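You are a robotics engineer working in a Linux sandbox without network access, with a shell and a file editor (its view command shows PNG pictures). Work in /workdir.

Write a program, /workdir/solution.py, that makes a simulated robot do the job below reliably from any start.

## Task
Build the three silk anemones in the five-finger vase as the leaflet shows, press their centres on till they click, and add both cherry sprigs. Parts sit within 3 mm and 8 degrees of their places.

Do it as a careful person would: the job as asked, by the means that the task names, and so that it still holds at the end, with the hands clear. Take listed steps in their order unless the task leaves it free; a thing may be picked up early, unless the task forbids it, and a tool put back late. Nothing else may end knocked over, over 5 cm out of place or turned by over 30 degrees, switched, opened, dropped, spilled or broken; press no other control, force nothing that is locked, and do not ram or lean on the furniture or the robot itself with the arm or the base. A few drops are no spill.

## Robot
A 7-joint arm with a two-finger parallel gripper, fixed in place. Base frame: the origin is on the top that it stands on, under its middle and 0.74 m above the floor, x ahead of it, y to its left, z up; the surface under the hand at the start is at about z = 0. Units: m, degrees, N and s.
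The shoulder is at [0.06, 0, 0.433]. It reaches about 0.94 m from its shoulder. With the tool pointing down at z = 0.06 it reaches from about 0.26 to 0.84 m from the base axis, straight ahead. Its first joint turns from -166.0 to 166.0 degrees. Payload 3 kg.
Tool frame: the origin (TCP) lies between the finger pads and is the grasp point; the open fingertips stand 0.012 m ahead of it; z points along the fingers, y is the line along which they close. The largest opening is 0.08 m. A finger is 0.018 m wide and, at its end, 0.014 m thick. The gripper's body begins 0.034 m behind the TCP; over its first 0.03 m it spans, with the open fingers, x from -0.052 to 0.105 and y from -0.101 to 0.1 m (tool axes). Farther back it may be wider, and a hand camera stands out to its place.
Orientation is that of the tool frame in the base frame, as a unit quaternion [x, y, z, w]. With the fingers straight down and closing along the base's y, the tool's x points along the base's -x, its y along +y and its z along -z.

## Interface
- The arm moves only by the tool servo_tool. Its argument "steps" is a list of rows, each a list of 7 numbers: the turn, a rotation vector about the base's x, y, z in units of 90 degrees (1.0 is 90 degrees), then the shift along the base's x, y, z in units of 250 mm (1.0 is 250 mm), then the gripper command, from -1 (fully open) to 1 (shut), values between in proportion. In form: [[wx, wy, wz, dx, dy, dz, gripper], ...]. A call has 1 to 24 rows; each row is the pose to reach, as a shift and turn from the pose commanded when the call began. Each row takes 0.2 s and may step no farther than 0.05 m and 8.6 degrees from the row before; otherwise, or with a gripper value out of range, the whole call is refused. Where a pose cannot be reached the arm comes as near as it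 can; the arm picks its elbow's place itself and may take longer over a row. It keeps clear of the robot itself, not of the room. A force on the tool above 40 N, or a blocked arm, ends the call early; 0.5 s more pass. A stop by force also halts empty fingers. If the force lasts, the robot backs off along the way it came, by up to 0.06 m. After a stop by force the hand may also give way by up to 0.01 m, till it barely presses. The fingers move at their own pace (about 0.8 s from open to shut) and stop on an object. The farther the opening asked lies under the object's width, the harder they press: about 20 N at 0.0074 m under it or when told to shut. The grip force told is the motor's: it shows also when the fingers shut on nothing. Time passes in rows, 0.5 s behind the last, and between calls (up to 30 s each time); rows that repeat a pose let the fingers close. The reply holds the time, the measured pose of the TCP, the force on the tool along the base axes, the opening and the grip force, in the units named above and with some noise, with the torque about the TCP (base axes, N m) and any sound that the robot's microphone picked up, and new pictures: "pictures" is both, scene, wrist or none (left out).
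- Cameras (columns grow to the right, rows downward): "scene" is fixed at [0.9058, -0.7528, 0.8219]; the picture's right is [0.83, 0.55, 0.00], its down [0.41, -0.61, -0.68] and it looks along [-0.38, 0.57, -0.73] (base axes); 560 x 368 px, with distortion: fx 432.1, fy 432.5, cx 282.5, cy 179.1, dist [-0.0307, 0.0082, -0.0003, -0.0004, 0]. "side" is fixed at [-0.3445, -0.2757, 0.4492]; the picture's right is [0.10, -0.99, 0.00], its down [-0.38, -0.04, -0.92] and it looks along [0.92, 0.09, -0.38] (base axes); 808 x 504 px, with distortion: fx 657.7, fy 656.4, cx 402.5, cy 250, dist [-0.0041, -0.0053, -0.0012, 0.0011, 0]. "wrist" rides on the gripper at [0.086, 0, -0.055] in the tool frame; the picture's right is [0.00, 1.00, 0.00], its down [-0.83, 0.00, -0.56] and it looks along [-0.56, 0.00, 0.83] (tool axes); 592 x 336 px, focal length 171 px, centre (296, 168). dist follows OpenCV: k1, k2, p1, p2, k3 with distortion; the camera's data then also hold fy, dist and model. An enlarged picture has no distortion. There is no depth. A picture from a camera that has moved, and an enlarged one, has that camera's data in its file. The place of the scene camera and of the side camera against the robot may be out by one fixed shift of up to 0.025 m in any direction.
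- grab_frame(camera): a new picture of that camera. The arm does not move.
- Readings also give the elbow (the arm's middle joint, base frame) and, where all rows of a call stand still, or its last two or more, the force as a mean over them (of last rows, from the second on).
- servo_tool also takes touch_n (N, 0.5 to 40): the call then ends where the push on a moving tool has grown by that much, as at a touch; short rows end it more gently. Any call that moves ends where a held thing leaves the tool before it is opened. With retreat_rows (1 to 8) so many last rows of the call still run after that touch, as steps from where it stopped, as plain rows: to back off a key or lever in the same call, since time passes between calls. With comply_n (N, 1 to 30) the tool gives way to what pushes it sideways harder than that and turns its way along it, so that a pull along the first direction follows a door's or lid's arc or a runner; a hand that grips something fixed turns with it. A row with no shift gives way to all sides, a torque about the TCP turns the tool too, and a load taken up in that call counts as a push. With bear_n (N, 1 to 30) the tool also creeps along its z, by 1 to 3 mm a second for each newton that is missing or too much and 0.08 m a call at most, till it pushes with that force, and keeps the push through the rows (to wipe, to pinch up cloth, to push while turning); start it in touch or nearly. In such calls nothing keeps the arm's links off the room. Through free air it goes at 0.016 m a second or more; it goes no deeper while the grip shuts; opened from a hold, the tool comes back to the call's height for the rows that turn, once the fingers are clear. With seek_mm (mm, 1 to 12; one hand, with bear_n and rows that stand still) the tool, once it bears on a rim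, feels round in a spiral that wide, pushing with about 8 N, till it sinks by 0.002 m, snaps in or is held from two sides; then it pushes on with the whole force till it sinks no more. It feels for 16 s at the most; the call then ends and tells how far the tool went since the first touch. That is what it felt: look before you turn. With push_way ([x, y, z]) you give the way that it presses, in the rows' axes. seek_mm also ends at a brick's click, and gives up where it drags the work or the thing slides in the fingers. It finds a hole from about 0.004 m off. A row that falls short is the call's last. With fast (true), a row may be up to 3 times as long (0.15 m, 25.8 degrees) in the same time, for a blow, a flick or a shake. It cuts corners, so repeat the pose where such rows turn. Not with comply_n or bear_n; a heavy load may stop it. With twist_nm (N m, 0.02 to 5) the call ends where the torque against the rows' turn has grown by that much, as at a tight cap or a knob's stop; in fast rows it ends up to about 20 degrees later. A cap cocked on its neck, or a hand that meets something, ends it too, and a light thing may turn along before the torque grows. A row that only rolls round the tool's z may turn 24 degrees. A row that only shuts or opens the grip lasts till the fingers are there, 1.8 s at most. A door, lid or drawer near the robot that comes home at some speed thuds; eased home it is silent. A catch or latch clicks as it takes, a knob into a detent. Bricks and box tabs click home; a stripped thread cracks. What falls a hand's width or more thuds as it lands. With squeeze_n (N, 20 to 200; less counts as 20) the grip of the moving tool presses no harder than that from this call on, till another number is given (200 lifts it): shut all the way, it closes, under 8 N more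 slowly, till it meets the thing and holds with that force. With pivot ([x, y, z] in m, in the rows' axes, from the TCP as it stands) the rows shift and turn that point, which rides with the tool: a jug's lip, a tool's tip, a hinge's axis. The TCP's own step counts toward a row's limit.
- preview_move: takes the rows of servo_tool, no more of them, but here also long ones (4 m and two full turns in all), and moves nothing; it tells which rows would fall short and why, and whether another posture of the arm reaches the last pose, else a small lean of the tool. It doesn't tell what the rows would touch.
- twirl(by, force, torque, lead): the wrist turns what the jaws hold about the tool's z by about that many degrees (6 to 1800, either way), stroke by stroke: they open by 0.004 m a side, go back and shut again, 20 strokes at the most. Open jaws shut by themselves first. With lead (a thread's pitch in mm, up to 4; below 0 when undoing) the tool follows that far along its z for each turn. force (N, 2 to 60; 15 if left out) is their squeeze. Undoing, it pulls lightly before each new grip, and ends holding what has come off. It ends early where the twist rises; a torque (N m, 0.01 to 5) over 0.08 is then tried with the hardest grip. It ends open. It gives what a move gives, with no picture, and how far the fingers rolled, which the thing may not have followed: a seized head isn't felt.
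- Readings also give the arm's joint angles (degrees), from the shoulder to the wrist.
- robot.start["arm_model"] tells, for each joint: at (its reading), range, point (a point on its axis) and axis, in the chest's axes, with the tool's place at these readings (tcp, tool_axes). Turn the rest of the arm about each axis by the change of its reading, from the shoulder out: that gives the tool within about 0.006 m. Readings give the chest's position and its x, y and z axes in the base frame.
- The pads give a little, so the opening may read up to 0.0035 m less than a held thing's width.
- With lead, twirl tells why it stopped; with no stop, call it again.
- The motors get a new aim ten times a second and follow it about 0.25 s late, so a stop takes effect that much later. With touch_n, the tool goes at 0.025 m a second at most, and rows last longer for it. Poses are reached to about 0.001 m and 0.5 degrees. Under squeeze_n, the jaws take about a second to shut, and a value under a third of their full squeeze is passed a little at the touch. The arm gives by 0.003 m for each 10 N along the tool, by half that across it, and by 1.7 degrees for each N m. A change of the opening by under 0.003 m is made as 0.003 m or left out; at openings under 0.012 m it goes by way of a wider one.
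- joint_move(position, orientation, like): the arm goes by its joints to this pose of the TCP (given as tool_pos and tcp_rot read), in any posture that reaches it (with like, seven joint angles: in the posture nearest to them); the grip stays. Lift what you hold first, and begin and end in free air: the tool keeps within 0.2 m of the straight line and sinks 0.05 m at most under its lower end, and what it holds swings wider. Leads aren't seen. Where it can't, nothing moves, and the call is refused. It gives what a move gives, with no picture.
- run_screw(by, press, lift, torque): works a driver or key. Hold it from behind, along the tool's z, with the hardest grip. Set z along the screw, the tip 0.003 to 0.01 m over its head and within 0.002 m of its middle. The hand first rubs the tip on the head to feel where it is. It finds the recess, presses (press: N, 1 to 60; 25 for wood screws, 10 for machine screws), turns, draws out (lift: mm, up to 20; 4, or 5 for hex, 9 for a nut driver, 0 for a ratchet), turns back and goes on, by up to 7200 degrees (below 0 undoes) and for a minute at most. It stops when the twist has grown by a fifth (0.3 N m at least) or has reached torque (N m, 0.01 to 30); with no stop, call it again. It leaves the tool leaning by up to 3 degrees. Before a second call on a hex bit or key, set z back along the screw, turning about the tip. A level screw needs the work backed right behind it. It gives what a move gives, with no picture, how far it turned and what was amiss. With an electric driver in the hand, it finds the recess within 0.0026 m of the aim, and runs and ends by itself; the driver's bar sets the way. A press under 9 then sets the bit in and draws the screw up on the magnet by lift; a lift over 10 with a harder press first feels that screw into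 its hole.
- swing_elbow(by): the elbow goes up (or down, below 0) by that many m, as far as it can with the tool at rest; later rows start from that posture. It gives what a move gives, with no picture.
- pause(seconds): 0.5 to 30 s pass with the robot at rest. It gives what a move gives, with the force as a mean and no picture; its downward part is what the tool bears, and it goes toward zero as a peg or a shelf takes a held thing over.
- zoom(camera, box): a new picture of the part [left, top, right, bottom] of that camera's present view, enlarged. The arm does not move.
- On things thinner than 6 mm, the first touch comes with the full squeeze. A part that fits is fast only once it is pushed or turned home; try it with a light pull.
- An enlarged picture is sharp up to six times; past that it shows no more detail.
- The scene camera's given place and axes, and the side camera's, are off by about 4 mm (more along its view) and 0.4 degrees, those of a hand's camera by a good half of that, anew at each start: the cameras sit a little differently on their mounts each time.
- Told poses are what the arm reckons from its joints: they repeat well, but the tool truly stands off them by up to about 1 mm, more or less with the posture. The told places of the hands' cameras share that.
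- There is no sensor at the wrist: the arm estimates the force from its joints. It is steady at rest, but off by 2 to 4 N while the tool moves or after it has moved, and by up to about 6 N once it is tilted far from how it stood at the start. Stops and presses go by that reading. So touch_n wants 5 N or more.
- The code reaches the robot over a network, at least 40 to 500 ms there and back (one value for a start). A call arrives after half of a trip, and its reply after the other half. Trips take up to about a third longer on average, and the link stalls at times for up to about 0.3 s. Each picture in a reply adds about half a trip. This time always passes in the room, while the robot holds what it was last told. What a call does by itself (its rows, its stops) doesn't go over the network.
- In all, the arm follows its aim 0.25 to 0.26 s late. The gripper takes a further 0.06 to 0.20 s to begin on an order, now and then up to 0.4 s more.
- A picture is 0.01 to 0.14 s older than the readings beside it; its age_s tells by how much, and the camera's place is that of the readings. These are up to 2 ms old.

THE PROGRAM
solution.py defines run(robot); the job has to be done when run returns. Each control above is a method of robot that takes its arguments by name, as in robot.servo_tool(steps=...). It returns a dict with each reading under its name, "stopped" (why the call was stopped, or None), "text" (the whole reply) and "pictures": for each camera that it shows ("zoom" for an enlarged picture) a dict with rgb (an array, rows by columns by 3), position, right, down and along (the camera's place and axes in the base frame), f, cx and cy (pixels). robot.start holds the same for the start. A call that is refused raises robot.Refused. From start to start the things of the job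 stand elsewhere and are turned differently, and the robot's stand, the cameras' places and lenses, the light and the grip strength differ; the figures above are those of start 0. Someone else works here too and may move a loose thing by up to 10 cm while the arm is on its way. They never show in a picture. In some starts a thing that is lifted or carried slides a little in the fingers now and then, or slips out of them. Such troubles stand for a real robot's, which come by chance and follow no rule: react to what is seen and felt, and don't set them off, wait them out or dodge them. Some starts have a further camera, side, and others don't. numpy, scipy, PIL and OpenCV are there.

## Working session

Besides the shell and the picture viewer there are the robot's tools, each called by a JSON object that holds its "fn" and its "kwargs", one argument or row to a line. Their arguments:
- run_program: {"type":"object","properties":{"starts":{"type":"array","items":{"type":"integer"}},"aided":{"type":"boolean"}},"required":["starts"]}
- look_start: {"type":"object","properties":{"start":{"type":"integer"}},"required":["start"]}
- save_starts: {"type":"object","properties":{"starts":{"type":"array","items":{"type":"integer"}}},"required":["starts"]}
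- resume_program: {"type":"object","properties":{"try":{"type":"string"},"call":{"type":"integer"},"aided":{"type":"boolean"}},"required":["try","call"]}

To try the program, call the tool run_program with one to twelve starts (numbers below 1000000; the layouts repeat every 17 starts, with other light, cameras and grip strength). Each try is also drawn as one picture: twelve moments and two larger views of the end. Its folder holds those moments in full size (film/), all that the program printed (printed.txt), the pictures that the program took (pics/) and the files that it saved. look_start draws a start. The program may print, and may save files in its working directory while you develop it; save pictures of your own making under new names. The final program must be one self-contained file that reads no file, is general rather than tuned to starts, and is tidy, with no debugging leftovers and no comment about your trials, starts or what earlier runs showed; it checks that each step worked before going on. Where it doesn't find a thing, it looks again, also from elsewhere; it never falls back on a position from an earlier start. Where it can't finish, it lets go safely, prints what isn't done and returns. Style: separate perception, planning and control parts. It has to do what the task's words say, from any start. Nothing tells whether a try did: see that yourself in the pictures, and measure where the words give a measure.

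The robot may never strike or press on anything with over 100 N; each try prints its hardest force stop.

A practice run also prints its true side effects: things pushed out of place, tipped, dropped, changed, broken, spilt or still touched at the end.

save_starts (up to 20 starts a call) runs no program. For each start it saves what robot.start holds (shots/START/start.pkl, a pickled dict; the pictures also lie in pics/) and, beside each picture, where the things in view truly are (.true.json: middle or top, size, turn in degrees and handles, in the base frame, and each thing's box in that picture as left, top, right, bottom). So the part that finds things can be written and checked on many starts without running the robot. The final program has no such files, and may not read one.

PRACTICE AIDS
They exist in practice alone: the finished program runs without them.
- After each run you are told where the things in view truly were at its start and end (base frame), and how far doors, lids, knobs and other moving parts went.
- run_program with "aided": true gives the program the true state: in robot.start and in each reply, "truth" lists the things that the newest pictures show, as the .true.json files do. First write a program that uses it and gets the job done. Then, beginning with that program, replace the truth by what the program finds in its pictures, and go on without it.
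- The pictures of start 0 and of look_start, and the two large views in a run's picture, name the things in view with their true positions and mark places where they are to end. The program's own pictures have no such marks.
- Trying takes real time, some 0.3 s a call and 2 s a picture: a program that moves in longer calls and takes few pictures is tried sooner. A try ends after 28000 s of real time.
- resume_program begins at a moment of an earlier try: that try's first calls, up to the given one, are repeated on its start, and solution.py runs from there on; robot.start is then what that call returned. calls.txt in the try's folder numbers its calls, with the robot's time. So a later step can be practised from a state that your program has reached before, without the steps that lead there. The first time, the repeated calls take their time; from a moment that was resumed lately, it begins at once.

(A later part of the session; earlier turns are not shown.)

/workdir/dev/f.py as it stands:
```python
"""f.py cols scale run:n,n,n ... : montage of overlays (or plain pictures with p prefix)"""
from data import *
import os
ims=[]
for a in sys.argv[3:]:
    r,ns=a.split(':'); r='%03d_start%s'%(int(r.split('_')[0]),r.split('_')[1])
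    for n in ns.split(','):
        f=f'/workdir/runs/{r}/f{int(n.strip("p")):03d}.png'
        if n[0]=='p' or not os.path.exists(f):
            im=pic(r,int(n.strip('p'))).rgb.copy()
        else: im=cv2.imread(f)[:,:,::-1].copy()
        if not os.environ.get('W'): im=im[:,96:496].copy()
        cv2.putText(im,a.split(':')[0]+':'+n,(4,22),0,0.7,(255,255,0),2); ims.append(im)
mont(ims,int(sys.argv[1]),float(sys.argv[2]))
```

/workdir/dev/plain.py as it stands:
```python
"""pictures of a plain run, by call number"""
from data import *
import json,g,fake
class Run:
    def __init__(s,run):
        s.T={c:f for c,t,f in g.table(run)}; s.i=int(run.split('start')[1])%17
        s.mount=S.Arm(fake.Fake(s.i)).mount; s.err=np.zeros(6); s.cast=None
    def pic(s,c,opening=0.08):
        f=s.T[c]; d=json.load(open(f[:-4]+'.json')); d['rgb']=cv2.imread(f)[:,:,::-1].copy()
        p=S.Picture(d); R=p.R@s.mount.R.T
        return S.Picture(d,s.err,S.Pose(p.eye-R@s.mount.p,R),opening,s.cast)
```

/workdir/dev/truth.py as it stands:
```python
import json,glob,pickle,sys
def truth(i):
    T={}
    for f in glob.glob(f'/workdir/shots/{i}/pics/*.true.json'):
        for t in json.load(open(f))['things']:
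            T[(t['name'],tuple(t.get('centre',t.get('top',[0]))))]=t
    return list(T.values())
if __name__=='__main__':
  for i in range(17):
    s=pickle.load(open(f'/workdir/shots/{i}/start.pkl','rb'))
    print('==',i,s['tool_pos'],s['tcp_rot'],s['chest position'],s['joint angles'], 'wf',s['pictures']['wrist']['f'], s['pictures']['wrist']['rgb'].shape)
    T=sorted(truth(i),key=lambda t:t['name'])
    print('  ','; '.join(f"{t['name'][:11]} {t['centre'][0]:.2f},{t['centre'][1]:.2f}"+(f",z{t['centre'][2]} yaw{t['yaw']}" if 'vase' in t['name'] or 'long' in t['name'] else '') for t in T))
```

```bash
cd /workdir; cat dev/src/34_plans.py dev/src/42_mover.py
```

```text
# ======================================================================================
# Planning: views, grasps and placings
# ======================================================================================

YAWS = np.radians(np.arange(0.0, 360.0, 10.0))
HOVER = 0.045
FINE_DEPTHS = np.linspace(0.0, 0.0013, 4)


@dataclass
class Plan:
    """A pose in free air with its posture, and the pose that the hand goes on to from there."""
    cost: float
    q: np.ndarray
    ready: Pose
    work: Pose
    opening: float


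@dataclass
class Grasp:
    """The tool's rotations that take a part, and where it will lie in tool axes: for all of them or for each."""
    held: Spot
    turns: np.ndarray
    opening: float = 0.0     # where it takes more than is usual for the part


def pose_holding(held, target, near):
    """The tool's pose that puts a spot given in tool axes on the target, turned least from near."""
    axis = near @ held.axis
    R = turn(unit(np.cross(axis, target.axis)) * np.radians(angle_between(axis, target.axis))) @ near
    return Pose(target.foot - R @ held.foot, R)


def up_in_tool(pitch):
    return UP @ tool_rotation(0.0, pitch)


def pitch_of(held):
    """The tool's pitch at which the held part stands upright."""
    return np.degrees(np.arctan2(-held.axis[0], -held.axis[2]))


def pad_stretch(pitch, height):
    """The two ends of the pads' stretch that lies this high over their lowest corner, in tool axes."""
    pad = sheet(np.array([-0.009, 0, -0.009]), [0.018, 0, 0], [0, 0, 0.021], 0.0005)
    above = pad @ up_in_tool(pitch)
    stretch = pad[np.abs(above - above.min() - height) < 0.0004]
    return stretch[[stretch[:, 0].argmin(), stretch[:, 0].argmax()]]


def grasps_of(part):
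    """The ways to take a part that stands upright, lies on its side or is upside down."""
    kind, spot = part.kind, part.spot
    if spot.axis[2] > 0.5:
        return [Grasp(Spot(-up_in_tool(pitch) * (kind.hold + 0.012 * np.cos(np.radians(pitch))
                                                 + 0.009 * abs(np.sin(np.radians(pitch)))), up_in_tool(pitch)),
                      tool_rotation(YAWS, pitch, spot.axis))
                for pitch in (0, -10, 10, -20, 20, -30, -40, -44, -48) + (30, 40, 50, 57, -55, -65) * (kind in RODS)]
    if spot.axis[2] < -0.999:
        ways = [(pitch, tool_rotation(YAWS, pitch)) for pitch in (-45, -35, 0)]
    else:
        yaw = np.arctan2(spot.axis[1], spot.axis[0])
        ways = [(pitch, tool_rotation([yaw + side], pitch))
                for pitch in (-45, -48, -51, -38, -30, -15, 0, 20) for side in (0, np.pi)]
    height = np.clip(spot.at(kind.waist)[2] - 0.001, 0.002, 0.009)
    return [Grasp(Spot(pad_stretch(pitch, height).mean(0) - spot.axis @ turns[0] * kind.waist, spot.axis @ turns[0]),
                  turns) for pitch, turns in ways]


def edge_grasps_of(part):
    """Ways to take a small part with the very edges of the pads."""
    kind, found = part.kind, []
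    height = np.clip(part.spot.at(kind.waist)[2] - 0.002, 0.002, 0.005)
    for beyond, pitch in product((-0.002, 0.12 * kind.radius, 0.25 * kind.radius), (0, -20, 20, -35, -48, -54, 27)):
        ends, turns = pad_stretch(pitch, height), tool_rotation(YAWS, pitch)
        axes = part.spot.axis @ turns
        found += [Grasp(Spot(end + unit(end - other) * beyond - axes * kind.waist, axes), turns)
                  for end, other in (ends, ends[::-1])]
    return found


def skewed_grasps_of(rod, spheres):
    """Ways to take a lying rod anywhere along it; also askew, where the shutting jaws have room to swing it round."""
    kind, spot, found, own = rod.kind, rod.spot, [], rod.spheres()[::3]
    yaws = np.arctan2(spot.axis[1], spot.axis[0]) + np.array([0, np.pi])

    def room(grip, angle):
        points = grip + (own[:, :3] - grip) @ turn(UP * angle).T
        return (cdist(points, spheres[:, :3]) - spheres[:, 3] - own[:, 3:]).min()
    need = min(room(spot.foot, 0.0), 0.004) - 0.001
    for skew, along in product(np.radians([0, 20, -20, 40, -40, 60, -60]),
                               (*np.linspace(kind.waist, 0.01, 5), kind.height - 0.01)):
        grip, radius = spot.at(along), kind.radius_at(along + np.linspace(-0.03, 0.03, 13)).max()
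        opening = 2 * (radius / np.cos(skew) + 0.012 * abs(np.tan(skew))) + 0.012
        if opening < 0.08 and all(room(grip, skew * share) > need for share in (0.33, 0.66, 1)):
            for pitch in (0, -20, 20, -35, -48):
                middle = pad_stretch(pitch, np.clip(grip[2] - 0.001, 0.002, 0.009)).mean(0)
                turns = tool_rotation(yaws + skew, pitch)
                found.append(Grasp(Spot(middle - spot.axis @ turns * along, spot.axis @ turns), turns, opening))
    return found


def makeshift_grasps_of(part, spheres):
    """Ways to take a part that are only good for moving it on the table."""
    if part.kind not in RODS:
        return edge_grasps_of(part)
    return skewed_grasps_of(part, spheres) if part.spot.axis[2] <= 0.5 else []


def once_gripped(kind, held):
    """Where the part lies in tool axes after the jaws have shut on it."""
    if kind not in RODS or abs(held.axis[1]) < 0.2:
        return held
    along, axis = -held.foot[1] / held.axis[1], unit(held.axis * [1, 0, 1])
    return Spot(held.at(along) - axis * along, axis)


def release_pitch(kind, held):
    """The tool's pitch for leaving a part on the table: a rod lying, the rest so that they end upright."""
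    pitch = pitch_of(held)
    if kind in RODS:
        return np.clip(pitch - np.copysign(90, pitch), -45, 25)
    return 45 if pitch > 55 else np.clip(pitch, -45, 25)


def lowest_height(up):
    """The tool's height at which the hand is just clear of the table; up is given in tool axes."""
    return 0.002 - (hand_boxes(0.0)[:, CORNERS, np.arange(3)] @ up).min()


def open_width(kind):
    return min(0.08, max(0.024, kind.widths[1] + 0.012))


def least_depth(kind):
    """How far the part's foot has to be under its entry before it may be let go."""
    return 0.011 if kind in RODS else 0.0025 if kind in (SMALL_RING, CENTRE) else 0.005


def repeats(turns, failed):
    """How many of the failed rotations each of these is like; endless for one that has failed twice."""
    traces = np.einsum("aij,bij->ab", turns, np.reshape(failed, (-1, 3, 3)))
    return np.where((traces > 2.96).sum(1) < 2, (traces > 2.4).sum(1), np.inf)


class Planner:
    """Chooses among the ways to hold the hand: in reach, clear of things, with a free view."""

    def __init__(self, kinematics, mount):
        self.kin, self.mount = kinematics, mount

    def _best(self, space, ready, work, costs, opening, near):
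        best = None
        for i in np.argsort(costs):
            if not np.isfinite(costs[i]) or (best and costs[i] >= best.cost - 0.05):
                break
            poses = [Pose(pose.p[i], pose.R[i]) for pose in (ready, work) if pose]
            posture = space.posture(poses, opening, near)
            if posture and (best is None or costs[i] + posture[0] < best.cost):
                best = Plan(costs[i] + posture[0], posture[1], poses[0], poses[-1], opening)
        return best

    def _sight(self, space, poses, target):
        return space.sight_gap(poses.p + poses.R @ self.mount.p, target)

    def overhead(self, space, under, target, outward, near, opening, load):
        """The camera high over a place, or as near it as the arm reaches well, aimed at the target
        with the picture's long side along outward."""
        rel = (under - self.kin.shoulder) * [1, 1, 0]
        aside = rel - outward * (rel @ outward)
        rel = aside + outward * max(rel @ outward, np.sqrt(max(0.3 ** 2 - aside @ aside, 0)))
        under = self.kin.shoulder * [1, 1, 0] + unit(rel) * min(np.linalg.norm(rel), 0.6)
        yaw = np.arctan2(outward[1], outward[0]) + np.radians([90, -90, 90, -90])
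        eyes = under + np.outer([0.47, 0.47, 0.52, 0.52], UP)
        sight = target - eyes
        R = tool_rotation(yaw, np.degrees(np.arctan2(np.sum(sight * heading(yaw), 1), -sight[:, 2])) - 20)
        poses = Pose(eyes - R @ self.mount.p, R)
        costs = np.where(space.hand_gap(poses, opening, load) > 0.02, 0.0, np.inf)
        return self._best(space, poses, None, costs, opening, near)

    def view(self, space, target, distance, yaws, slants, near, opening, load, costs):
        """A pose that shows the target from one of these yaws, each at its cost, and slants (degrees from upright)."""
        aheads = (35, 25, 45)     # of the line of sight, against the tool's axis
        yaw, slant, ahead = (a.ravel() for a in np.meshgrid(yaws, slants, aheads, indexing="ij"))
        R = tool_rotation(yaw, slant - ahead)
        eyes = target + distance * (UP * np.cos(np.radians(slant))[:, None]
                                    - heading(yaw) * np.sin(np.radians(slant))[:, None])
        poses = Pose(eyes - R @ self.mount.p, R)
        sight = np.array([space.sight_gap(eye[None], eye + 0.8 * (target - eye))[0] for eye in eyes])
        costs = (np.repeat(costs, len(slants) * len(aheads)) + 2 * crowding(sight, 0.02)
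                 + 0.01 * (np.abs(slant - slants[0]) + np.abs(ahead - aheads[0])))
        free = (space.hand_gap(poses, opening, load) > 0.02) & (sight > 0)
        return self._best(space, poses, None, np.where(free, costs, np.inf), opening, near)

    def grasp(self, space, part, grasp, near, failed=()):
        """The hand over the part and round it; the space holds everything but the part."""
        kind, spot, R = part.kind, part.spot, grasp.turns
        work = Pose(spot.foot - apply(R, grasp.held.foot), R)
        back = np.broadcast_to(spot.axis, work.p.shape) if part.sunk else unit(UP - R[:, :, 2])
        ready, opening = work.shifted(back * HOVER), max(open_width(kind), grasp.opening)
        gaps = np.min([space.hand_gap(work.shifted(back * HOVER * share), opening, low_pads=True)
                       for share in (0, 0.5, 1)], 0)
        seen = spot.at(0.05 if kind is SPRIG else kind.height - 0.006) + UP * 0.004
        costs = 3 * crowding(gaps, 0.02) + 2 * repeats(R, failed) + sum(
            2 * crowding(self._sight(space, poses, seen), 0.012) for poses in (ready, work))
        return self._best(space, ready, work, np.where(gaps > 0.003, costs, np.inf), opening, near)

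    def _waiting(self, kind, held):
        """Where the entry lies in tool axes while the part waits, so that the camera looks down on it
        past the part."""
        eye = self.mount.p - held.foot
        height = eye @ held.axis
        out = np.linalg.norm(eye - height * held.axis)
        wait = max(0.018 if kind in RODS else 0.025, 0.75 * out - height)
        aside = 0.0
        for above, radius in ((0, 0.008),) if kind in RODS else kind.outline:
            share = (above + wait) / (height + wait)
            if share < 0.8:
                aside = max(aside, (radius + 0.007 - out * share) / (1 - share))
        return held.foot - held.axis * wait + unit(eye - height * held.axis) * aside, wait

    def placing(self, space, kind, held, entry, depths, near, failed, squeeze):
        """The held part near an entry (a pin's tip or a tube's mouth), and as deep as it may go.

        Depths are those of its foot under the entry: the least at which it may be let go, and where
        it sits home. The opened fingers may come closer to things than they should by squeeze.
        """
        R = frame_about(entry.axis) @ turn(YAWS[:, None] * UP) @ frame_about(held.axis).T
        level, (waiting, wait) = Pose(entry.foot - R @ held.foot, R), self._waiting(kind, held)
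        ready, width, load = Pose(entry.foot - R @ waiting, R), open_width(kind), Load(kind, held)

        def gaps_at(deep, opening):
            return space.hand_gap(level.shifted(-entry.axis * deep), opening)
        gaps = np.min([space.hand_gap(poses, width, load) for poses in (ready, level.shifted(entry.axis * wait))]
                      + [gaps_at(deep, width) + squeeze for deep in (-wait / 2, depths[0])], 0)
        depth, goes = np.full(len(YAWS), -1.0), gaps > 0.001
        for deep, opening, room in ([(deep, np.mean(kind.widths), 0.001) for deep in depths[0] + FINE_DEPTHS]
                                    + [(deep, width, 0.005) for deep in np.linspace(*depths, 5)[1:]]):
            goes &= gaps_at(deep, opening) > room
            depth[goes] = deep
        sight = np.minimum(*(self._sight(space, ready, target)
                             for target in (entry.at(0.004), ready.p + R @ held.foot)))
        costs = (3 * crowding(gaps, 0.015) + (depths[1] - depth) * 20 + 3 * crowding(sight, 0.008) + 8 * (sight < 0.002)
                 + crowding(self._sight(space, level, entry.at(0.004)), 0.008) + 3 * repeats(R, failed))
        work = level.shifted(-entry.axis * depth[:, None])
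        return self._best(space, ready, work, np.where(depth > 0, costs, np.inf), width, near)

    def pressing(self, space, top, near):
        """The shut fingertips over a top, and on it."""
        for pitch in (0, -10, 10, -20, 20, -30, 30):
            R = tool_rotation(YAWS, pitch, top.axis)
            work = Pose(top.at(-0.009) + R[:, :, 2] * -0.021, R)
            ready = work.shifted(top.axis * 0.04)
            gaps = np.minimum(space.hand_gap(ready, 0.0), space.hand_gap(work, 0.0))
            costs = 3 * crowding(gaps, 0.015) + 3 * crowding(self._sight(space, ready, top.at(0.004)), 0.008)
            plan = self._best(space, ready, work, np.where(gaps > 0.002, costs, np.inf), 0.0, near)
            if plan:
                return plan
        return None

    def _regrasp_cost(self, space, kind, spot, near):
        """How hard it will be to take a part, once it has toppled from this spot, from the side of its top."""
        part = Part(kind, "", resting(kind, spot.at(kind.height / 2), unit(spot.axis * [1, 1, 0])))
        plan = self.grasp(space, part, min(grasps_of(part), key=lambda grasp: abs(pitch_of(grasp.held) - 42)), near)
        return min(plan.cost, 12) if plan else 12

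    def setting_down(self, space, table, kind, held, near):
        """The held part over a free place well inside the table, and as low there as the hand goes."""
        pitch, here = release_pitch(kind, held), self.kin.forward(near).p
        up, load = up_in_tool(pitch), Load(kind, held)
        height = max(0.001 - (load.points @ up).min(), lowest_height(up))
        topples = kind in RODS or held.axis @ up < 0.5
        places = table.grid(0.06 if topples else 0.03).points().reshape(-1, 3)
        reach = np.linalg.norm((places - self.kin.shoulder)[:, :2], axis=1)
        free = (cdist(places, space.spheres[:, :3]) - space.spheres[:, 3]).min(1)
        order = np.argsort(4 * crowding(free, 0.13) + 6 * crowding(table.room(places), 0.22)
                           + ((reach - 0.52) / 0.2) ** 2 + np.linalg.norm(places - here, axis=1))
        R, plans = tool_rotation(YAWS[::1 + topples], pitch), []
        for place in places[order[:12]]:
            work = Pose(np.tile(place + UP * height, (len(R), 1)), R)
            gaps = space.hand_gap(work.shifted(UP * 0.015), open_width(kind), load)
            costs = np.where(gaps > 0.012, crowding(gaps, 0.02), np.inf)
            for i in np.flatnonzero(np.isfinite(costs) & topples):
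                costs[i] += 2 * self._regrasp_cost(space, kind, held.in_base(Pose(work.p[i], R[i])), near)
            plan = self._best(space, work.shifted(UP * HOVER), work, costs, open_width(kind), near)
            if plan and (not topples or plan.cost < 5):
                return plan
            plans += [plan] if plan else []
        return min(plans, key=lambda plan: plan.cost, default=None)


class Mover:
    """Takes the hand, with what it holds, through the known scene."""

    def __init__(self, robot, scene):
        self.arm, self.kin, self.scene = Arm(robot), Kinematics(robot.start), scene
        self.planner = Planner(self.kin, self.arm.mount)
        self.part = self.held = None     # what the fingers hold, and its spot in tool axes
        self.trail = []                  # the postures that the arm has passed through

    @property
    def load(self):
        return None if self.part is None else Load(self.part.kind, self.held)

    def space(self, without=()):
        return Space(self.kin, self.scene.spheres(without), self.scene.walls(), self.scene.table)

    def unknown_space(self):
        """Before the room is known: high over the table, and inside each long edge that may have a wall."""
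        table = self.scene.table
        walls = [(table.share(0, side) - side * table.across * 0.02, -side * table.across) for side in (1, -1)]
        walls = [wall for wall in walls
                 if Space(self.kin, [], [wall]).gap(self.arm.q[None], Arm.FULL_OPENING)[0] > -0.06]
        lid = sheet(table.share(-1, -1) + UP * 0.2, *(2 * Table.HALF[:, None] * [table.along, table.across]), 0.08)
        lid = lid[np.linalg.norm((lid - self.kin.shoulder)[:, :2], axis=1) > 0.2]
        return Space(self.kin, balls(lid, 0.06), walls)

    def check_hold(self):
        if self.part is not None and (self.arm.slipped or self.arm.opening < self.part.kind.widths[0]):
            self.arm.grip(0.0)
            if self.arm.opening < Arm.SHUT:
                part, near = self.part, self.held.in_base(self.arm.pose).foot
                self.part = self.held = None
                raise Missing(part, near)

    def let_go(self):
        width = open_width(self.part.kind)
        self.part = self.held = None
        self.arm.ease_open(width)

    def catches(self, part, held):
        """Shut the fingers to feel whether the part that they let go has stayed between them."""
        self.arm.grip(0.0)
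        if self.arm.opening > Arm.SHUT:
            self.part, self.held = part, held
        return self.part is not None

    def rise(self, height):
        self.arm.line(self.arm.aim.shifted(UP * max(height - self.arm.aim.p[2], 0.0)), rest=0)

    def withdraw(self):
        """Take the hand well away from the flowers."""
        arm, yaws = self.arm, YAWS[::2]
        if not self.reach(self.planner.view(self.space(), self.scene.vase.mouth(2).at(0.1), 0.3, yaws, (35, 25, 45),
                                            arm.q, arm.opening, self.load, np.zeros(len(yaws)))):
            self.rise(0.3)

    def reach(self, plan, space=None):
        """Go to the plan's pose in free air; whether there was a way."""
        way = plan and find_way(space or self.space(), self.arm.opening, self.load, self.arm.q, plan.q, self.trail)
        return bool(way) and all(self._hop(q) for q in way)

    def travel(self, plan):
        if not self.reach(plan):
            raise Trouble("no free way for the arm")

    def _hop(self, q, splits=3):
        """One straight move of the joints; in halves where the arm won't take it whole."""
        arm, pose = self.arm, self.kin.forward(q)
        arrived = arm.joint_move(pose, q)
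        if arrived is None and splits:
            return self._hop((arm.q + q) / 2, splits - 1) and self._hop(q, splits - 1)
        if arrived is None:
            arrived = arm.line(pose)
        self.trail.append(arm.q)
        self.check_hold()
        return arrived
```

```bash
cd /workdir; cat dev/src/46_lookout.py
```

```text
# ======================================================================================
# Control: looking
# ======================================================================================

class Lookout:
    """Takes the hand's camera to where things can be seen, and keeps the scene up to date."""

    def __init__(self, mover):
        self.mover, self.arm, self.planner, self.scene = mover, mover.arm, mover.planner, mover.scene
        self.overviews = 0

    def look_at(self, part, margin, below=0.0):
        kind, spot = part.kind, part.spot
        return self.arm.look(np.vstack([circle(spot.at(height), spot.axis, kind.radius + margin, 8)
                                        for height in (part.sunk - margin / 2 - below, kind.height + margin / 2)]))

    def from_sides(self, target, distance, shot, count=2, slants=(25, 15, 35), yaws=YAWS[::2], costs=0.0):
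        """Pictures of the target, each from another side."""
        space, pictures, costs = self.mover.space(), [], np.zeros(len(yaws)) + costs
        for _ in range(count + 1):
            plans = (self.planner.view(space, target, distance + farther, yaws, steep, self.arm.q, self.arm.opening,
                                       self.mover.load, costs)
                     for farther, steep in ((0, slants), (0.06, (*slants, 45)), (0.13, (*slants, 45))))
            plan = len(pictures) < count and next(filter(None, plans), None)
            if not plan:
                break
            if self.mover.reach(plan, space):
                pictures.append(shot())
            costs += 20 * np.maximum(heading(yaws) @ unit(plan.ready.R[:, 0] * [-1, -1, 0]) - 0.3, 0)
        return pictures

    # ---- the table as a whole ----

    def overview(self):
        """Pictures of the whole table from high above, from other places than the last time."""
        table, arm, pictures = self.scene.table, self.arm, []
        if self.scene.known:
            space = self.mover.space()
        else:
            self.mover.rise(0.33)
            space = self.mover.unknown_space()
        outward = np.sign(table.along @ (table.middle - self.mover.kin.shoulder))
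        under = ((0.5, 0.3), (0.7, 0.5), (0.35, 0.1))[self.overviews % 3]
        self.overviews += 1
        for place in np.array([(0, 1), (1, 1), (1, -1), (0, -1), (-1, -1), (-1, 1)]) * outward:
            target = table.share(*(place * [0.6, 0.5]))
            plan = self.planner.overhead(space, table.share(*(place * under)), target, table.along * outward,
                                         arm.q, arm.opening, self.mover.load)
            if self.mover.reach(plan, space):
                pictures.append(arm.look_ahead(target))
        if not pictures:
            raise Trouble("the arm can't get above the table")
        return pictures

    def survey(self, first_pictures):
        """Find the table and all that stands on it."""
        scene, arm = self.scene, self.arm
        scene.table = find_table(first_pictures) or find_table(arm.look_from_afar())
        if scene.table is None:
            raise Trouble("the table isn't to be seen")
        for _ in range(4):
            pictures = self.overview()
            arm.cast = np.median([picture.own_cast() for picture in pictures], 0)
            scene.table = find_table(pictures) or scene.table
            self.note_fixtures(pictures)
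            if scene.known and self.locate_vase(calibrate=True):
                break
        else:
            raise Trouble("the vase, the rack and the leaflet aren't all to be seen")
        self.note_fixtures([picture.correct(arm.camera_error) for picture in pictures], keep_vase=True)
        scene.loose += find_loose(pictures, scene.table, scene.screens())
        self.look_at_rack()

    def note_fixtures(self, pictures, keep_vase=False):
        scene = self.scene
        scene.leaflet = find_leaflet(pictures, scene.table) or scene.leaflet
        vase = None if keep_vase else find_vase(pictures, scene.table)
        if vase is not None:
            scene.move_vase(vase)
        rack = find_rack(pictures, scene.table, scene.vase)
        if rack is not None and (scene.rack is None or rack.apart(scene.rack) > 0.012):
            scene.loose = [part for part in scene.loose if not part.sunk] + [
                Part(LONG_STEM, "", rack.hole(index), Rack.DEPTH) for index in range(len(Rack.HOLES))]
        scene.rack = rack or scene.rack

    def look_again(self, doubt_vase=False):
        """A new overview; whatever has moved is noted anew or forgotten. Returns its pictures."""
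        scene = self.scene
        pictures = self.overview()
        vase = find_vase(pictures, scene.table)
        moved = vase is not None and vase.apart(scene.vase) > 0.012
        self.note_fixtures(pictures, keep_vase=not moved)
        scene.loose = [part for part in scene.loose if not shows_gone(part, pictures)]
        if (moved or doubt_vase) and not self.locate_vase():
            self.locate_vase()
        return pictures

    def locate_vase(self, calibrate=False):
        """Measure the vase from several sides, and with it how the hand's camera sits; whether all views agree."""
        scene, arm, vase = self.scene, self.arm, self.scene.vase
        turns = np.radians(np.arange(0, 360, 15))
        pictures = self.from_sides(vase.mouth(2).foot, 0.15 if calibrate else 0.27,
                                   lambda: arm.look(vase.spheres()[-70:, :3]), 4 if calibrate else 2, (35, 25, 15),
                                   vase.yaw + np.pi / 4 + turns, 0.5 * np.abs(np.sin(2 * turns)))
        if not pictures:
            return False
        vase, fit = fit_vase(vase, pictures, 0.012, np.array([0.003] * 3 + [0.12] * 3) * calibrate,
                             [tube for tube, stack in enumerate(scene.stacks) if stack],
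                             scene.screens([vase] + [part for part in scene.loose if not part.colour]))
        if min(fit.supports) < 0.35 or any(bare_views(pictures, vase.mouth(tube).foot) for tube in (0, 4)):
            return False
        arm.camera_error = fit.camera_error
        scene.move_vase(vase)
        return True

    def look_at_rack(self):
        """Note anew what stands in the rack."""
        scene, rack = self.scene, self.scene.rack
        corners = rack.place([(along, 0, height) for along in (-0.11, 0.11) for height in (0.0, 0.17)])
        turns = np.radians([side + turn_ for side in (90, 270) for turn_ in (0, -20, 20, -40, 40)])
        pictures = self.from_sides(corners.mean(0), 0.27, lambda: self.arm.look(corners), 1, (40, 30),
                                   rack.yaw + turns, np.abs(np.cos(turns)))
        if pictures:
            scene.loose = [part for part in scene.loose if not part.sunk] + find_racked(pictures, rack)

    # ---- a part that has gone astray ----

    def find(self, kind, colour, near=None):
        """Look for one more such part: in the rack, round a place, then all over the table."""
        scene, arm, tried = self.scene, self.arm, []
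        count = len(scene.stock(kind, colour))
        looks = [self.look_again, self.look_again]
        if near is not None:
            near = near * [1, 1, 0]
            looks.insert(0, lambda: self.from_sides(near, 0.33, lambda: arm.look_ahead(near), slants=(10, 20, 30)))
        for look in looks:
            if kind in RODS:
                self.look_at_rack()
            if len(scene.stock(kind, colour)) > count:
                return True
            places = stray_places(kind, colour, look(), scene.table, scene.screens())
            for place in [place for place in places
                          if all(np.linalg.norm(place - other) > 0.008 for other in tried)][:3]:
                tried.append(place)
                if self.examine(kind, colour, place):
                    return True
        return False

    def look_in_vase(self, tube, seated):
        """Look for a part that has left the hand near its seat: it may sit there, or lie on the flower."""
        scene, stack = self.scene, self.scene.stacks[tube]
        blockers = scene.screens(stack + [scene.vase])
        stack.append(seated)     # the hand keeps clear of it while it looks
        try:
            pictures = self.from_sides(seated.spot.at(seated.kind.height), 0.15, lambda: self.look_at(seated, 0.018))
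        finally:
            stack.pop()
        perched = pictures and stack and fit_perched(seated, pictures, blockers)
        if perched:
            scene.loose.append(perched)
        elif pictures and sits_home(seated, stack, pictures, blockers):
            stack.append(seated)

    def examine(self, kind, colour, place):
        """Look closely at a place; whether a part lies there that wasn't known."""
        scene, target = self.scene, place + UP * 0.008
        distance, size = (0.24, 0.1) if kind in RODS else (0.19, kind.radius + 0.025)
        pictures = self.from_sides(target, distance, lambda: self.arm.look(circle(target, UP, size, 8)))
        if pictures and kind not in RODS:
            place = next((other for other in stray_places(kind, colour, pictures, scene.table, scene.screens())
                          if np.linalg.norm(other - place) < 0.03), place)
        part = pictures and fit_fallen(kind, colour, resting_spots(kind, place, pictures), pictures, scene.screens())
        if not part or any(np.linalg.norm(part.middle - other.middle) < 0.008 for other in scene.stock(kind, colour)):
            return False
        scene.loose.append(part)
        return True

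    # ---- close looks from where the hand is ----

    def measure(self, part, radius):
        """Look at a part that rests on the table or in the rack; whether it is there, as far as that shows."""
        picture, upright = self.look_at(part, radius), part.spot.axis[2] > 0.9
        spot, fit = fit_resting(part, picture, radius, self.scene.screens([part]))
        if fit.support >= (SURE if upright else 0.3) and fit.visible > 0.1:
            part.spot = spot
            return True
        if part.kind is SPRIG:
            return blossoms_show(picture, part.spot)
        return radius < 0.005 and (fit.support > 0.25 or fit.visible <= 0.1)

    def confirm(self, part):
        """Measure a part from two sides on which nothing hides it."""
        shown = self.from_sides(part.middle, 0.15 + part.kind.height / 2, lambda: self.measure(part, 0.012))
        if not (shown and all(shown)):
            raise Missing(part, part.middle)

    def measure_held(self):
        """Look at the held part: how far it has moved in the fingers, None if it can't be made out."""
        mover, part, before = self.mover, self.mover.part, self.mover.held
        part.spot, part.sunk = before.in_base(self.arm.pose), 0.0
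        picture = self.look_at(part, 0.008, 0.025 if part.kind in RODS else 0.0)
        spot, fit = fit_held(part, picture, self.scene.screens([self.scene.vase]))
        if fit.support < (0.3 if part.kind in RODS else SURE):
            return None
        part.spot, mover.held = spot, spot.in_tool(self.arm.pose)
        return np.linalg.norm(mover.held.foot - before.foot) + 0.03 * np.linalg.norm(mover.held.axis - before.axis)

    def measure_entry(self, tube):
        """Look at the mouth or the pin that the held part goes to; None if its place shows without it."""
        scene, stack, entry = self.scene, self.scene.stacks[tube], self.scene.entry(tube)
        blockers = np.vstack([scene.screens(stack + [scene.vase]), self.mover.part.spheres()])
        if not stack:
            spot, fit = fit_mouth(entry, [self.arm.look(circle(entry.foot, entry.axis, 0.025, 8))], 0.005, blockers)
            return entry if fit.visible < 0.1 else spot if fit.support > 0.3 else None
        picture = self.arm.look(np.vstack([circle(entry.at(z), entry.axis, 0.018, 8) for z in (0.004, -0.035)]))
        fit = fit_pin(stack, [picture], 0.005, blockers)
        if fit.support <= 0.3:
            return None
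        scene.move_stack(tube, fit.move)
        return scene.entry(tube)

    def still_holds(self, tube, depth):
        """Whether the held part, this deep under its entry, is still where it was in the fingers."""
        scene, part = self.scene, self.mover.part
        shown = replace(part, spot=self.mover.held.in_base(self.arm.pose), sunk=max(depth, 0.0) * (part.kind in RODS))
        picture = self.look_at(shown, 0.025 if part.kind in RODS else 0.008)
        return still_held(shown, picture, scene.screens(scene.stacks[tube] + [scene.vase]))

    def sees_home(self, tube, part):
        """Whether the part shows at its seat."""
        scene, stack = self.scene, self.scene.stacks[tube]
        return sits_home(part, stack, [self.look_at(part, 0.01)], scene.screens(stack + [scene.vase]))
```

```bash
cd /workdir; awk -v a=395 -v b=470 -F'[][]' '$2>=a && $2<=b' runs/083_start213/log.txt | grep -v 'fit_freely\|fit_from\|fit_perched' | cut -c1-220 | head -60; echo; awk -v a=575 -v b=640 -F'[][]' '$2>=a && $2<=b' runs/083_start215/log.txt | grep -v 'fit_freely\|fit_from\|fit_perched' | cut -c1-220 | head -50
```

```text
[395]   fit <genexpr><fit_pin [90] sup 0.55 vis 1.25 [-0.16  0.24 -0.07] [0.12 0.69 0.  ]
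[395]   fit <genexpr><fit_pin [90] sup 0.58 vis 1.25 [-0.06  0.22 -0.08] [0.12 0.63 0.  ]
[396] !! INJECT 0 small ring 0.49 [ -3.79   0.72 -16.63]
[398] !! check_hold Missing the red small ring isn't where it should be
[402] !! PERCHED small ring (array([10.78, -0.96,  5.79]), array([ 0.62, -0.12,  0.78]))
[402] pick red small ring [ 620.82 -275.24  157.59] pitch -30 cost 1.26 q [ -15.   50.   -0.   77.  -31.   85. -104.]
[405]   fit fit_part<fit_at [93] sup 0.92 vis 1.00 [-1.31 -0.47  0.11] [ 0.   0.  -4.2]
[408]   fit fit_part<fit_at [94] sup 0.93 vis 1.00 [0.39 0.23 0.12] [ 0.    0.   -0.06]
[413] pick -> w 44.8 held [-11.02  -0.04  18.7 ] [ 0.5  -0.   -0.87]
[418]   fit fit_part<fit_held [95] sup 0.62 vis 1.00 [-2.51 -0.95 -1.73] [ 2.06 -3.82  0.  ]
[418] !! slid 9.7 w 44.0 held [-10.18  -2.01  13.39] [ 0.47  0.13 -0.87]
[418] !! bring Trouble no way to put the red small ring in place
[418] set_down !! red small ring
[426]    ~ stopped in row 3: TOUCH F [ 0.1 -1.9  0.7]
[431] find !! red small ring [ 0.63 -0.15  0.03]
[436] examine [ 628.3  -159.37    0.  ]
[442] FALLEN small ring None
[442] look_again !!
[455] look_again -> blue small ring [425. -75.]; centre [ 505. -361.]; centre [233. -31.]; white small ring [ 579. -402.]; centre [ 203. -398.]; sprig [ 182. -166.]; sprig [ 270. -163.]
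[455] look_again !!
[467] look_again -> blue small ring [425. -75.]; centre [ 505. -361.]; centre [233. -31.]; white small ring [ 579. -402.]; centre [ 203. -398.]; sprig [ 182. -166.]; sprig [ 270. -163.]
[467] find -> False
[467] find !! red small ring None
[467] look_again !!

[577]   fit fit_part<fit_at [135] sup 0.75 vis 1.00 [-0.14 -0.08 -0.03] [0. 0. 0.]
[580] pick -> w 44.5 held [-7.23 -0.09 19.97] [ 0.34  0.   -0.94]
[591]   fit fit_part<fit_held [136] sup 0.60 vis 1.00 [ 0.07  0.39 -0.33] [ 0.47 -0.16  0.  ]
[591] measure_held -> 0.7 w 44.5 held [-7.21  0.14 19.62] [ 0.34  0.01 -0.94]
[592]   fit <genexpr><fit_pin [137] sup 0.78 vis 1.30 [-0.83 -0.2  -0.04] [-0.33  0.35  0.  ]
[592]   fit <genexpr><fit_pin [137] sup 0.77 vis 1.30 [-0.81 -0.17 -0.04] [-0.32  0.34  0.  ]
[593] !! INJECT 2 small ring 0.07 [ -9.25  10.74 -17.42]
[595] !! check_hold Missing the white small ring isn't where it should be
[599] !! PERCHED small ring (array([22.06,  4.9 ,  8.86]), array([-0.33, -0.01,  0.95]))
[599] pick white small ring [ 398.95 -287.39  200.04] pitch -10 cost 2.35 q [-48.  -3.   7. 154.  15.  22. -64.]
[602]   fit fit_part<fit_at [140] sup 0.76 vis 0.99 [-0.22 -0.2   0.01] [0. 0. 0.]
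[605]   fit fit_part<fit_at [141] sup 0.81 vis 0.98 [-0.12  0.26  0.01] [0. 0. 0.]
[608] pick -> w 44.2 held [-3.16  0.68 20.36] [ 0.17 -0.   -0.98]
[610]   fit fit_part<fit_held [142] sup 0.44 vis 1.00 [ 0.53 -1.38 -0.67] [ 3.33 -1.15  0.  ]
[610] !! slid 10.9 w 44.2 held [ 0.8  -2.24 16.5 ] [ 0.15  0.15 -0.98]
[610] !! bring Trouble no way to put the white small ring in place
[610] set_down !! white small ring
[621]    ~ stopped in row 3: TOUCH F [-1.2 -0.1  1.3]
[626] find !! white small ring [ 0.53 -0.17  0.03]
[630] examine [ 536.99 -169.26    0.  ]
[635] FALLEN small ring (array([ 533.33, -166.83,   21.07]), array([ 0.29, -0.14,  0.95]))
[635] find -> True
[635] pick white small ring [ 531.02 -165.7    13.5 ] pitch -10 cost 0.05 q [-16.  41.  -2. 114.  -8.  45. -72.]
[638]   fit fit_part<fit_at [147] sup 0.81 vis 1.00 [-0.59  0.    0.04] [0. 0. 0.]
```

```bash
cd /workdir/dev; python3 f.py 3 0.8 83_213:p91,p93,p94,p95 83_215:p140,p141,p142,p143,p144 >/dev/null; ls -la m.png
```

```text
-rw-r--r-- 1 agent agent 990575 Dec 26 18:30 m.png
```

View /workdir/dev/m.png

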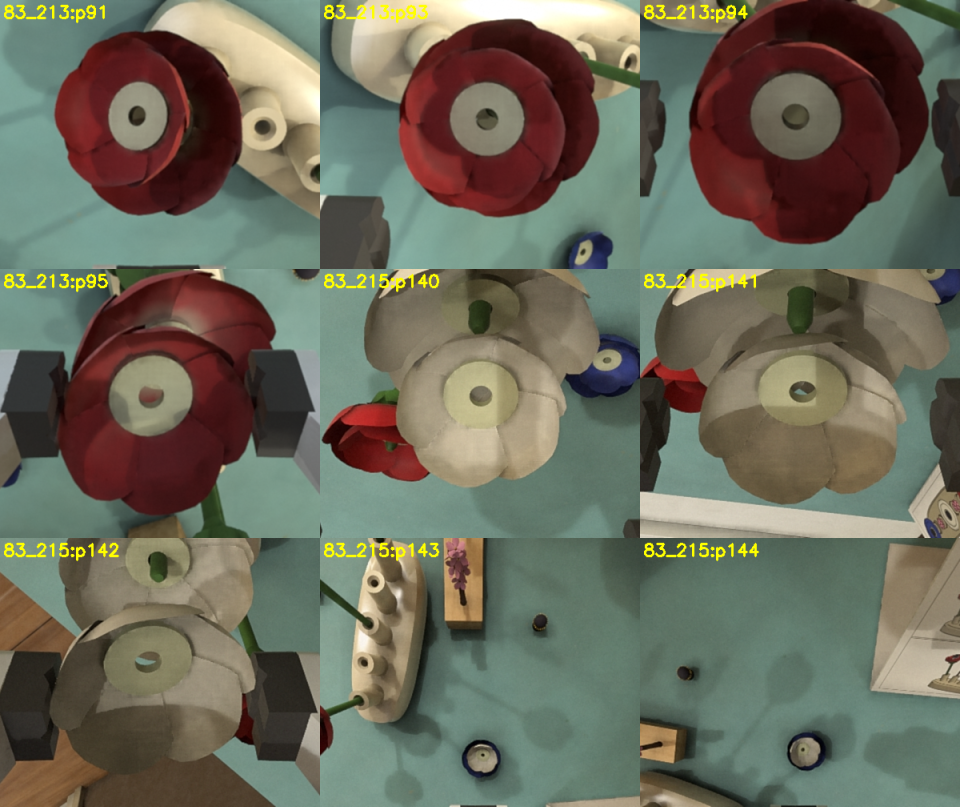

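```bash
cd /workdir/dev; cat perch2.py; cat data.py; grep -n "PERCHED" ../runs/083_start21*/log.txt | cut -c1-200
```

```text
from perch import *
for run,j,tube,col,P in cases():
    s=j.scene; stack=s.stacks[tube]; bl=s.screens(stack+[s.vase]); st=S.Step(tube,S.SMALL_RING,col); t=time.time()
    part=S.fit_perched(j.seated(st),P,bl); print(run,part and ((part.middle-j.seated(st).middle)*1e3).round(1),round(time.time()-t,1))
    if not part: continue
    s.loose=[p for p in s.loose if not(p.kind is st.kind and p.colour==col)]+[part]
    sp=j.mover.space([part])
    def gaps(g):
        R=g.turns; work=S.Pose(part.spot.foot-S.apply(R,g.held.foot),R); return round(float(sp.hand_gap(work,S.open_width(part.kind),low_pads=True).max()*1e3),1)
    print('   ',[(round(S.pitch_of(g.held)),gaps(g),(pl:=j.plan_grasp(part,g)) and round(float(pl.cost),1)) for g in S.grasps_of(part)])
    print('   makeshift',sum(bool(j.plan_grasp(part,g)) for g in S.edge_grasps_of(part)))
import pickle,glob,sys,numpy as np,cv2,importlib
sys.path.insert(0,'/workdir/dev')
import sol as S
from truth import truth
def start(i): return pickle.load(open(f'/workdir/shots/{i}/start.pkl','rb'))
def survey(i):
    f=glob.glob(f'/workdir/runs/00[78]_start{i}/survey.pkl')[0]
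    return [S.Picture(d,None,S.Pose(p,R),o) for d,p,R,o in pickle.load(open(f,'rb'))]
def table(i): return S.find_table([S.Picture(p) for k,p in start(i)['pictures'].items() if k!='side'])
def mont(ims,cols,scale=1,name='/workdir/dev/m.png'):
    ims=[cv2.resize(i,None,fx=scale,fy=scale,interpolation=cv2.INTER_AREA if scale<1 else cv2.INTER_CUBIC) if scale!=1 else i for i in ims]
    H=max(i.shape[0] for i in ims); W=max(i.shape[1] for i in ims)
    rows=(len(ims)+cols-1)//cols
    out=np.zeros((H*rows,W*cols,3),np.uint8)
    for k,i in enumerate(ims): out[k//cols*H:k//cols*H+i.shape[0],k%cols*W:k%cols*W+i.shape[1]]=i
    cv2.imwrite(name,out[:,:,::-1])
def dots(p,pts,im=None,col=(255,255,0),r=0):
    im=p.rgb.copy() if im is None else im
    for u,v in p.project(np.reshape(pts,(-1,3))):
        if abs(u)<1e4 and abs(v)<1e4: cv2.circle(im,(int(u),int(v)),r,col,1)
    return im
def old(f,err=None,opening=0.08):
    d=pickle.load(open('/workdir/runs/'+f+'.pkl','rb'))
    return S.Picture(d,err,S.Pose(np.array(d['tool_pos']),np.array(d['tool_R'])) if 'tool_R' in d else None,opening)
def show(p,edges,k=1,im=None,col=(255,255,0)):
    im=cv2.resize(p.rgb,None,fx=k,fy=k,interpolation=cv2.INTER_CUBIC) if im is None else im
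    for e in edges:
        for u,v in p.project(e.points)*k:
            if abs(u)<1e4 and abs(v)<1e4: cv2.circle(im,(int(u),int(v)),0 if k<2 else 1,(255,0,255) if e.rough else col,-1)
    return im
KINDS={k.name:k for k in (S.LONG_STEM,S.SHORT_STEM,S.SPRIG,S.CALYX,S.LARGE_RING,S.SMALL_RING,S.CENTRE)}
def rundir(run): return '/workdir/runs/'+run if isinstance(run,str) else glob.glob(f'/workdir/runs/{run:03d}_*')[0]
def pic(run,n):
    d,p,R,o,e,*c=pickle.load(open(rundir(run)+f'/p{n:03d}.pkl','rb'))
    d=dict(d); d['rgb']=cv2.imdecode(d['rgb'],1); return S.Picture(d,e,S.Pose(p,R),o,*c)
def job(run,call=None):
    import fake
    d=rundir(run); i=int(d.split('start')[1].split('_')[0])%17
    f=sorted(glob.glob(d+'/state*.pkl'))[-1] if call is None else d+f'/state{call:04d}.pkl'
    st=pickle.load(open(f,'rb')); j=S.Job(fake.Fake(i)); s=j.scene
    t=st['table']; s.table=S.Table(t['middle'],t['yaw'] if 'yaw' in t else np.arctan2(t['along'][1],t['along'][0]))
    for k,c in (('vase',S.Vase),('rack',S.Rack),('leaflet',S.Leaflet)): setattr(s,k,st[k] and c(*st[k]))
    P=lambda p:S.Part(KINDS[p[0]],p[1],S.Spot(p[2],p[3]),p[4])
    s.loose=[P(p) for p in st['loose']]; s.stacks=[[P(p) for p in x] for x in st['stacks']]
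    j.arm.camera_error=st['err']; j.arm.q=st['q']; j.arm.cast=st.get('cast'); return j
../runs/083_start213/log.txt:146:[402] !! PERCHED small ring (array([10.78, -0.96,  5.79]), array([ 0.62, -0.12,  0.78]))
../runs/083_start213/log.txt:440:[531] !! PERCHED small ring None
../runs/083_start213/log.txt:480:[560] !! PERCHED small ring (array([ 14.64, -12.17,   8.22]), array([ 0.02, -0.06,  1.  ]))
../runs/083_start213/log.txt:530:[612] !! PERCHED centre None
../runs/083_start213/log.txt:1322:[1785] !! PERCHED centre None
../runs/083_start214/log.txt:207:[441] !! PERCHED small ring (array([11.38,  0.3 ,  6.81]), array([ 0.58, -0.04,  0.81]))
../runs/083_start214/log.txt:498:[578] !! PERCHED small ring None
../runs/083_start214/log.txt:539:[612] !! PERCHED small ring None
../runs/083_start214/log.txt:1869:[769] !! PERCHED centre None
../runs/083_start215/log.txt:144:[379] !! PERCHED small ring (array([-2.02,  4.62, 11.49]), array([0.18, 0.07, 0.98]))
../runs/083_start215/log.txt:206:[475] !! PERCHED small ring (array([-7.64, -3.09,  8.33]), array([-0.54, -0.11,  0.83]))
../runs/083_start215/log.txt:497:[599] !! PERCHED small ring (array([22.06,  4.9 ,  8.86]), array([-0.33, -0.01,  0.95]))
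../runs/083_start216/log.txt:144:[385] !! PERCHED small ring None
../runs/083_start216/log.txt:198:[478] !! PERCHED small ring (array([-0.62, 11.33,  6.21]), array([-0.06,  0.57,  0.82]))
../runs/083_start216/log.txt:273:[610] !! PERCHED small ring (array([16.11, -0.87, 10.12]), array([ 0.05, -0.03,  1.  ]))
../runs/083_start216/log.txt:335:[713] !! PERCHED centre None
../runs/083_start216/log.txt:1243:[1956] !! PERCHED centre None
```

```bash
cd /workdir/dev; cat perch.py; for r in 213:531 213:612 214:578 214:612 214:769 216:385 216:713; do s=${r%:*}; c=${r#*:}; echo $r $(grep "^\[$c\]" ../runs/083_start$s/log.txt | grep fit_perched | head -0) $(grep "^\[$c\]" ../runs/083_start$s/log.txt | grep -o 'fit_part<fit_freely \[[0-9]*, [0-9]*\]' | sort -u | tr '\n' ' ') $(ls ../runs/083_start$s/state*.pkl | sed 's/.*state//;s/.pkl//' | awk -v c=$c '$1+0<c{l=$1}END{print l}') $(grep do_step ../runs/083_start$s/log.txt | awk -v c=$c -F'[][]' '$2<c{l=$0}END{print l}'); done
```

```text
from vt import *
import plain
def state_before(run,call):
    fs=[int(f[-8:-4]) for f in glob.glob(f'/workdir/runs/{run}/state*.pkl')]
    return job(run,max(f for f in fs if f<=call))
def cases():
    for run,call,tube,col,ns in (('034_start20',313,4,'blue',(91,92)),('034_start21',390,0,'red',(114,115)),('034_start21',557,2,'white',(172,173)),('040_start21',305,4,'blue',(85,86)),('047_start89',425,2,'white',(117,118))):
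        j=state_before(run,call); yield run,j,tube,col,[pic(run,n) for n in ns]
    j=moved(8,0.46,-0.0805,13); r=plain.Run('082_start1011'); s=j.scene
    s.loose=[]
    cal=[c for c in sorted(r.T)][6:10]; P=[r.pic(c) for c in cal]
    v,fit=S.fit_vase(s.vase,P,0.012,np.array([0.003]*3+[0.12]*3)); s.move_vase(v); r.err=fit.camera_error; r.cast=np.median([r.pic(c).own_cast() for c in sorted(r.T)[:6]],0)
    tube=int(np.argmax([s.vase.mouth(t).foot[0] for t in range(5)]))
    for k,c in ((S.SHORT_STEM,'green'),(S.CALYX,'green'),(S.LARGE_RING,'blue')): s.stacks[tube].append(j.seated(S.Step(tube,k,c)))
    f=S.fit_pin(s.stacks[tube],[r.pic(440,0.043)],0.005); s.move_stack(tube,f.move)
    yield '082_1011',j,tube,'blue',[r.pic(445),r.pic(447)]
if __name__=='__main__':
  ims=[]
  for run,j,tube,col,P in cases():
    s=j.scene; stack=s.stacks[tube]; below=stack[-1]; bl=s.screens(stack+[s.vase]); F=S.frame_about(below.spot.axis)
    seat=j.seated(S.Step(tube,S.SMALL_RING,col)); print(run,below,'home?',S.sits_home(seat,stack+[seat],P,bl)); t=time.time(); res=[]
    for foot in [below.spot.at(0.016),*S.circle(below.spot.at(0.016),below.spot.axis,0.02,8)]:
        part=S.Part(S.SMALL_RING,col,S.Spot(foot,below.spot.axis)); frame=S.Pose(part.middle,np.eye(3))
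        fit=S.fit_part(part,P,frame,[0.008]*3+[12]*3,0.016,bl)[1]
        part.spot=part.spot.in_base(fit.refine((6,5,4,3,2.5,2)).move)
        views=[S.fit_part(part,[p],frame,[0.001]*3+[2]*3,0.003,bl)[1] for p in P]
        res.append((np.mean([v.score for v in views]),[round(v.support,2) for v in views],((part.spot.foot-below.spot.foot)@F*1e3).round(1),(part.spot.axis@F).round(2),part))
    res.sort(key=lambda r:-r[0])
    for r in res[:3]: print('   %.2f'%r[0],*map(float,r[1]),*r[2:4])
    ims+=[show(p,S.part_edges(p,res[0][4],res[0][4].spot))[:,96:496] for p in P]
  mont(ims,6,0.6)
213:531 fit_part<fit_freely [130, 131] 0500 [500] do_step 4 small ring blue cpu 110
213:612 fit_part<fit_freely [149, 150] 0583 [583] do_step 4 centre dark cpu 133
214:578 fit_part<fit_freely [131, 132] 0534 [534] do_step 4 small ring blue cpu 125
214:612 fit_part<fit_freely [137, 138] 0578 [578] do_step 2 small ring white cpu 136
214:769 fit_part<fit_freely [191, 192] 0742 [742] do_step 4 centre dark cpu 268
216:385 fit_part<fit_freely [81, 82] 0355 [355] do_step 0 small ring red cpu 70
216:713 fit_part<fit_freely [158, 159] 0678 [678] do_step 4 centre dark cpu 129
```

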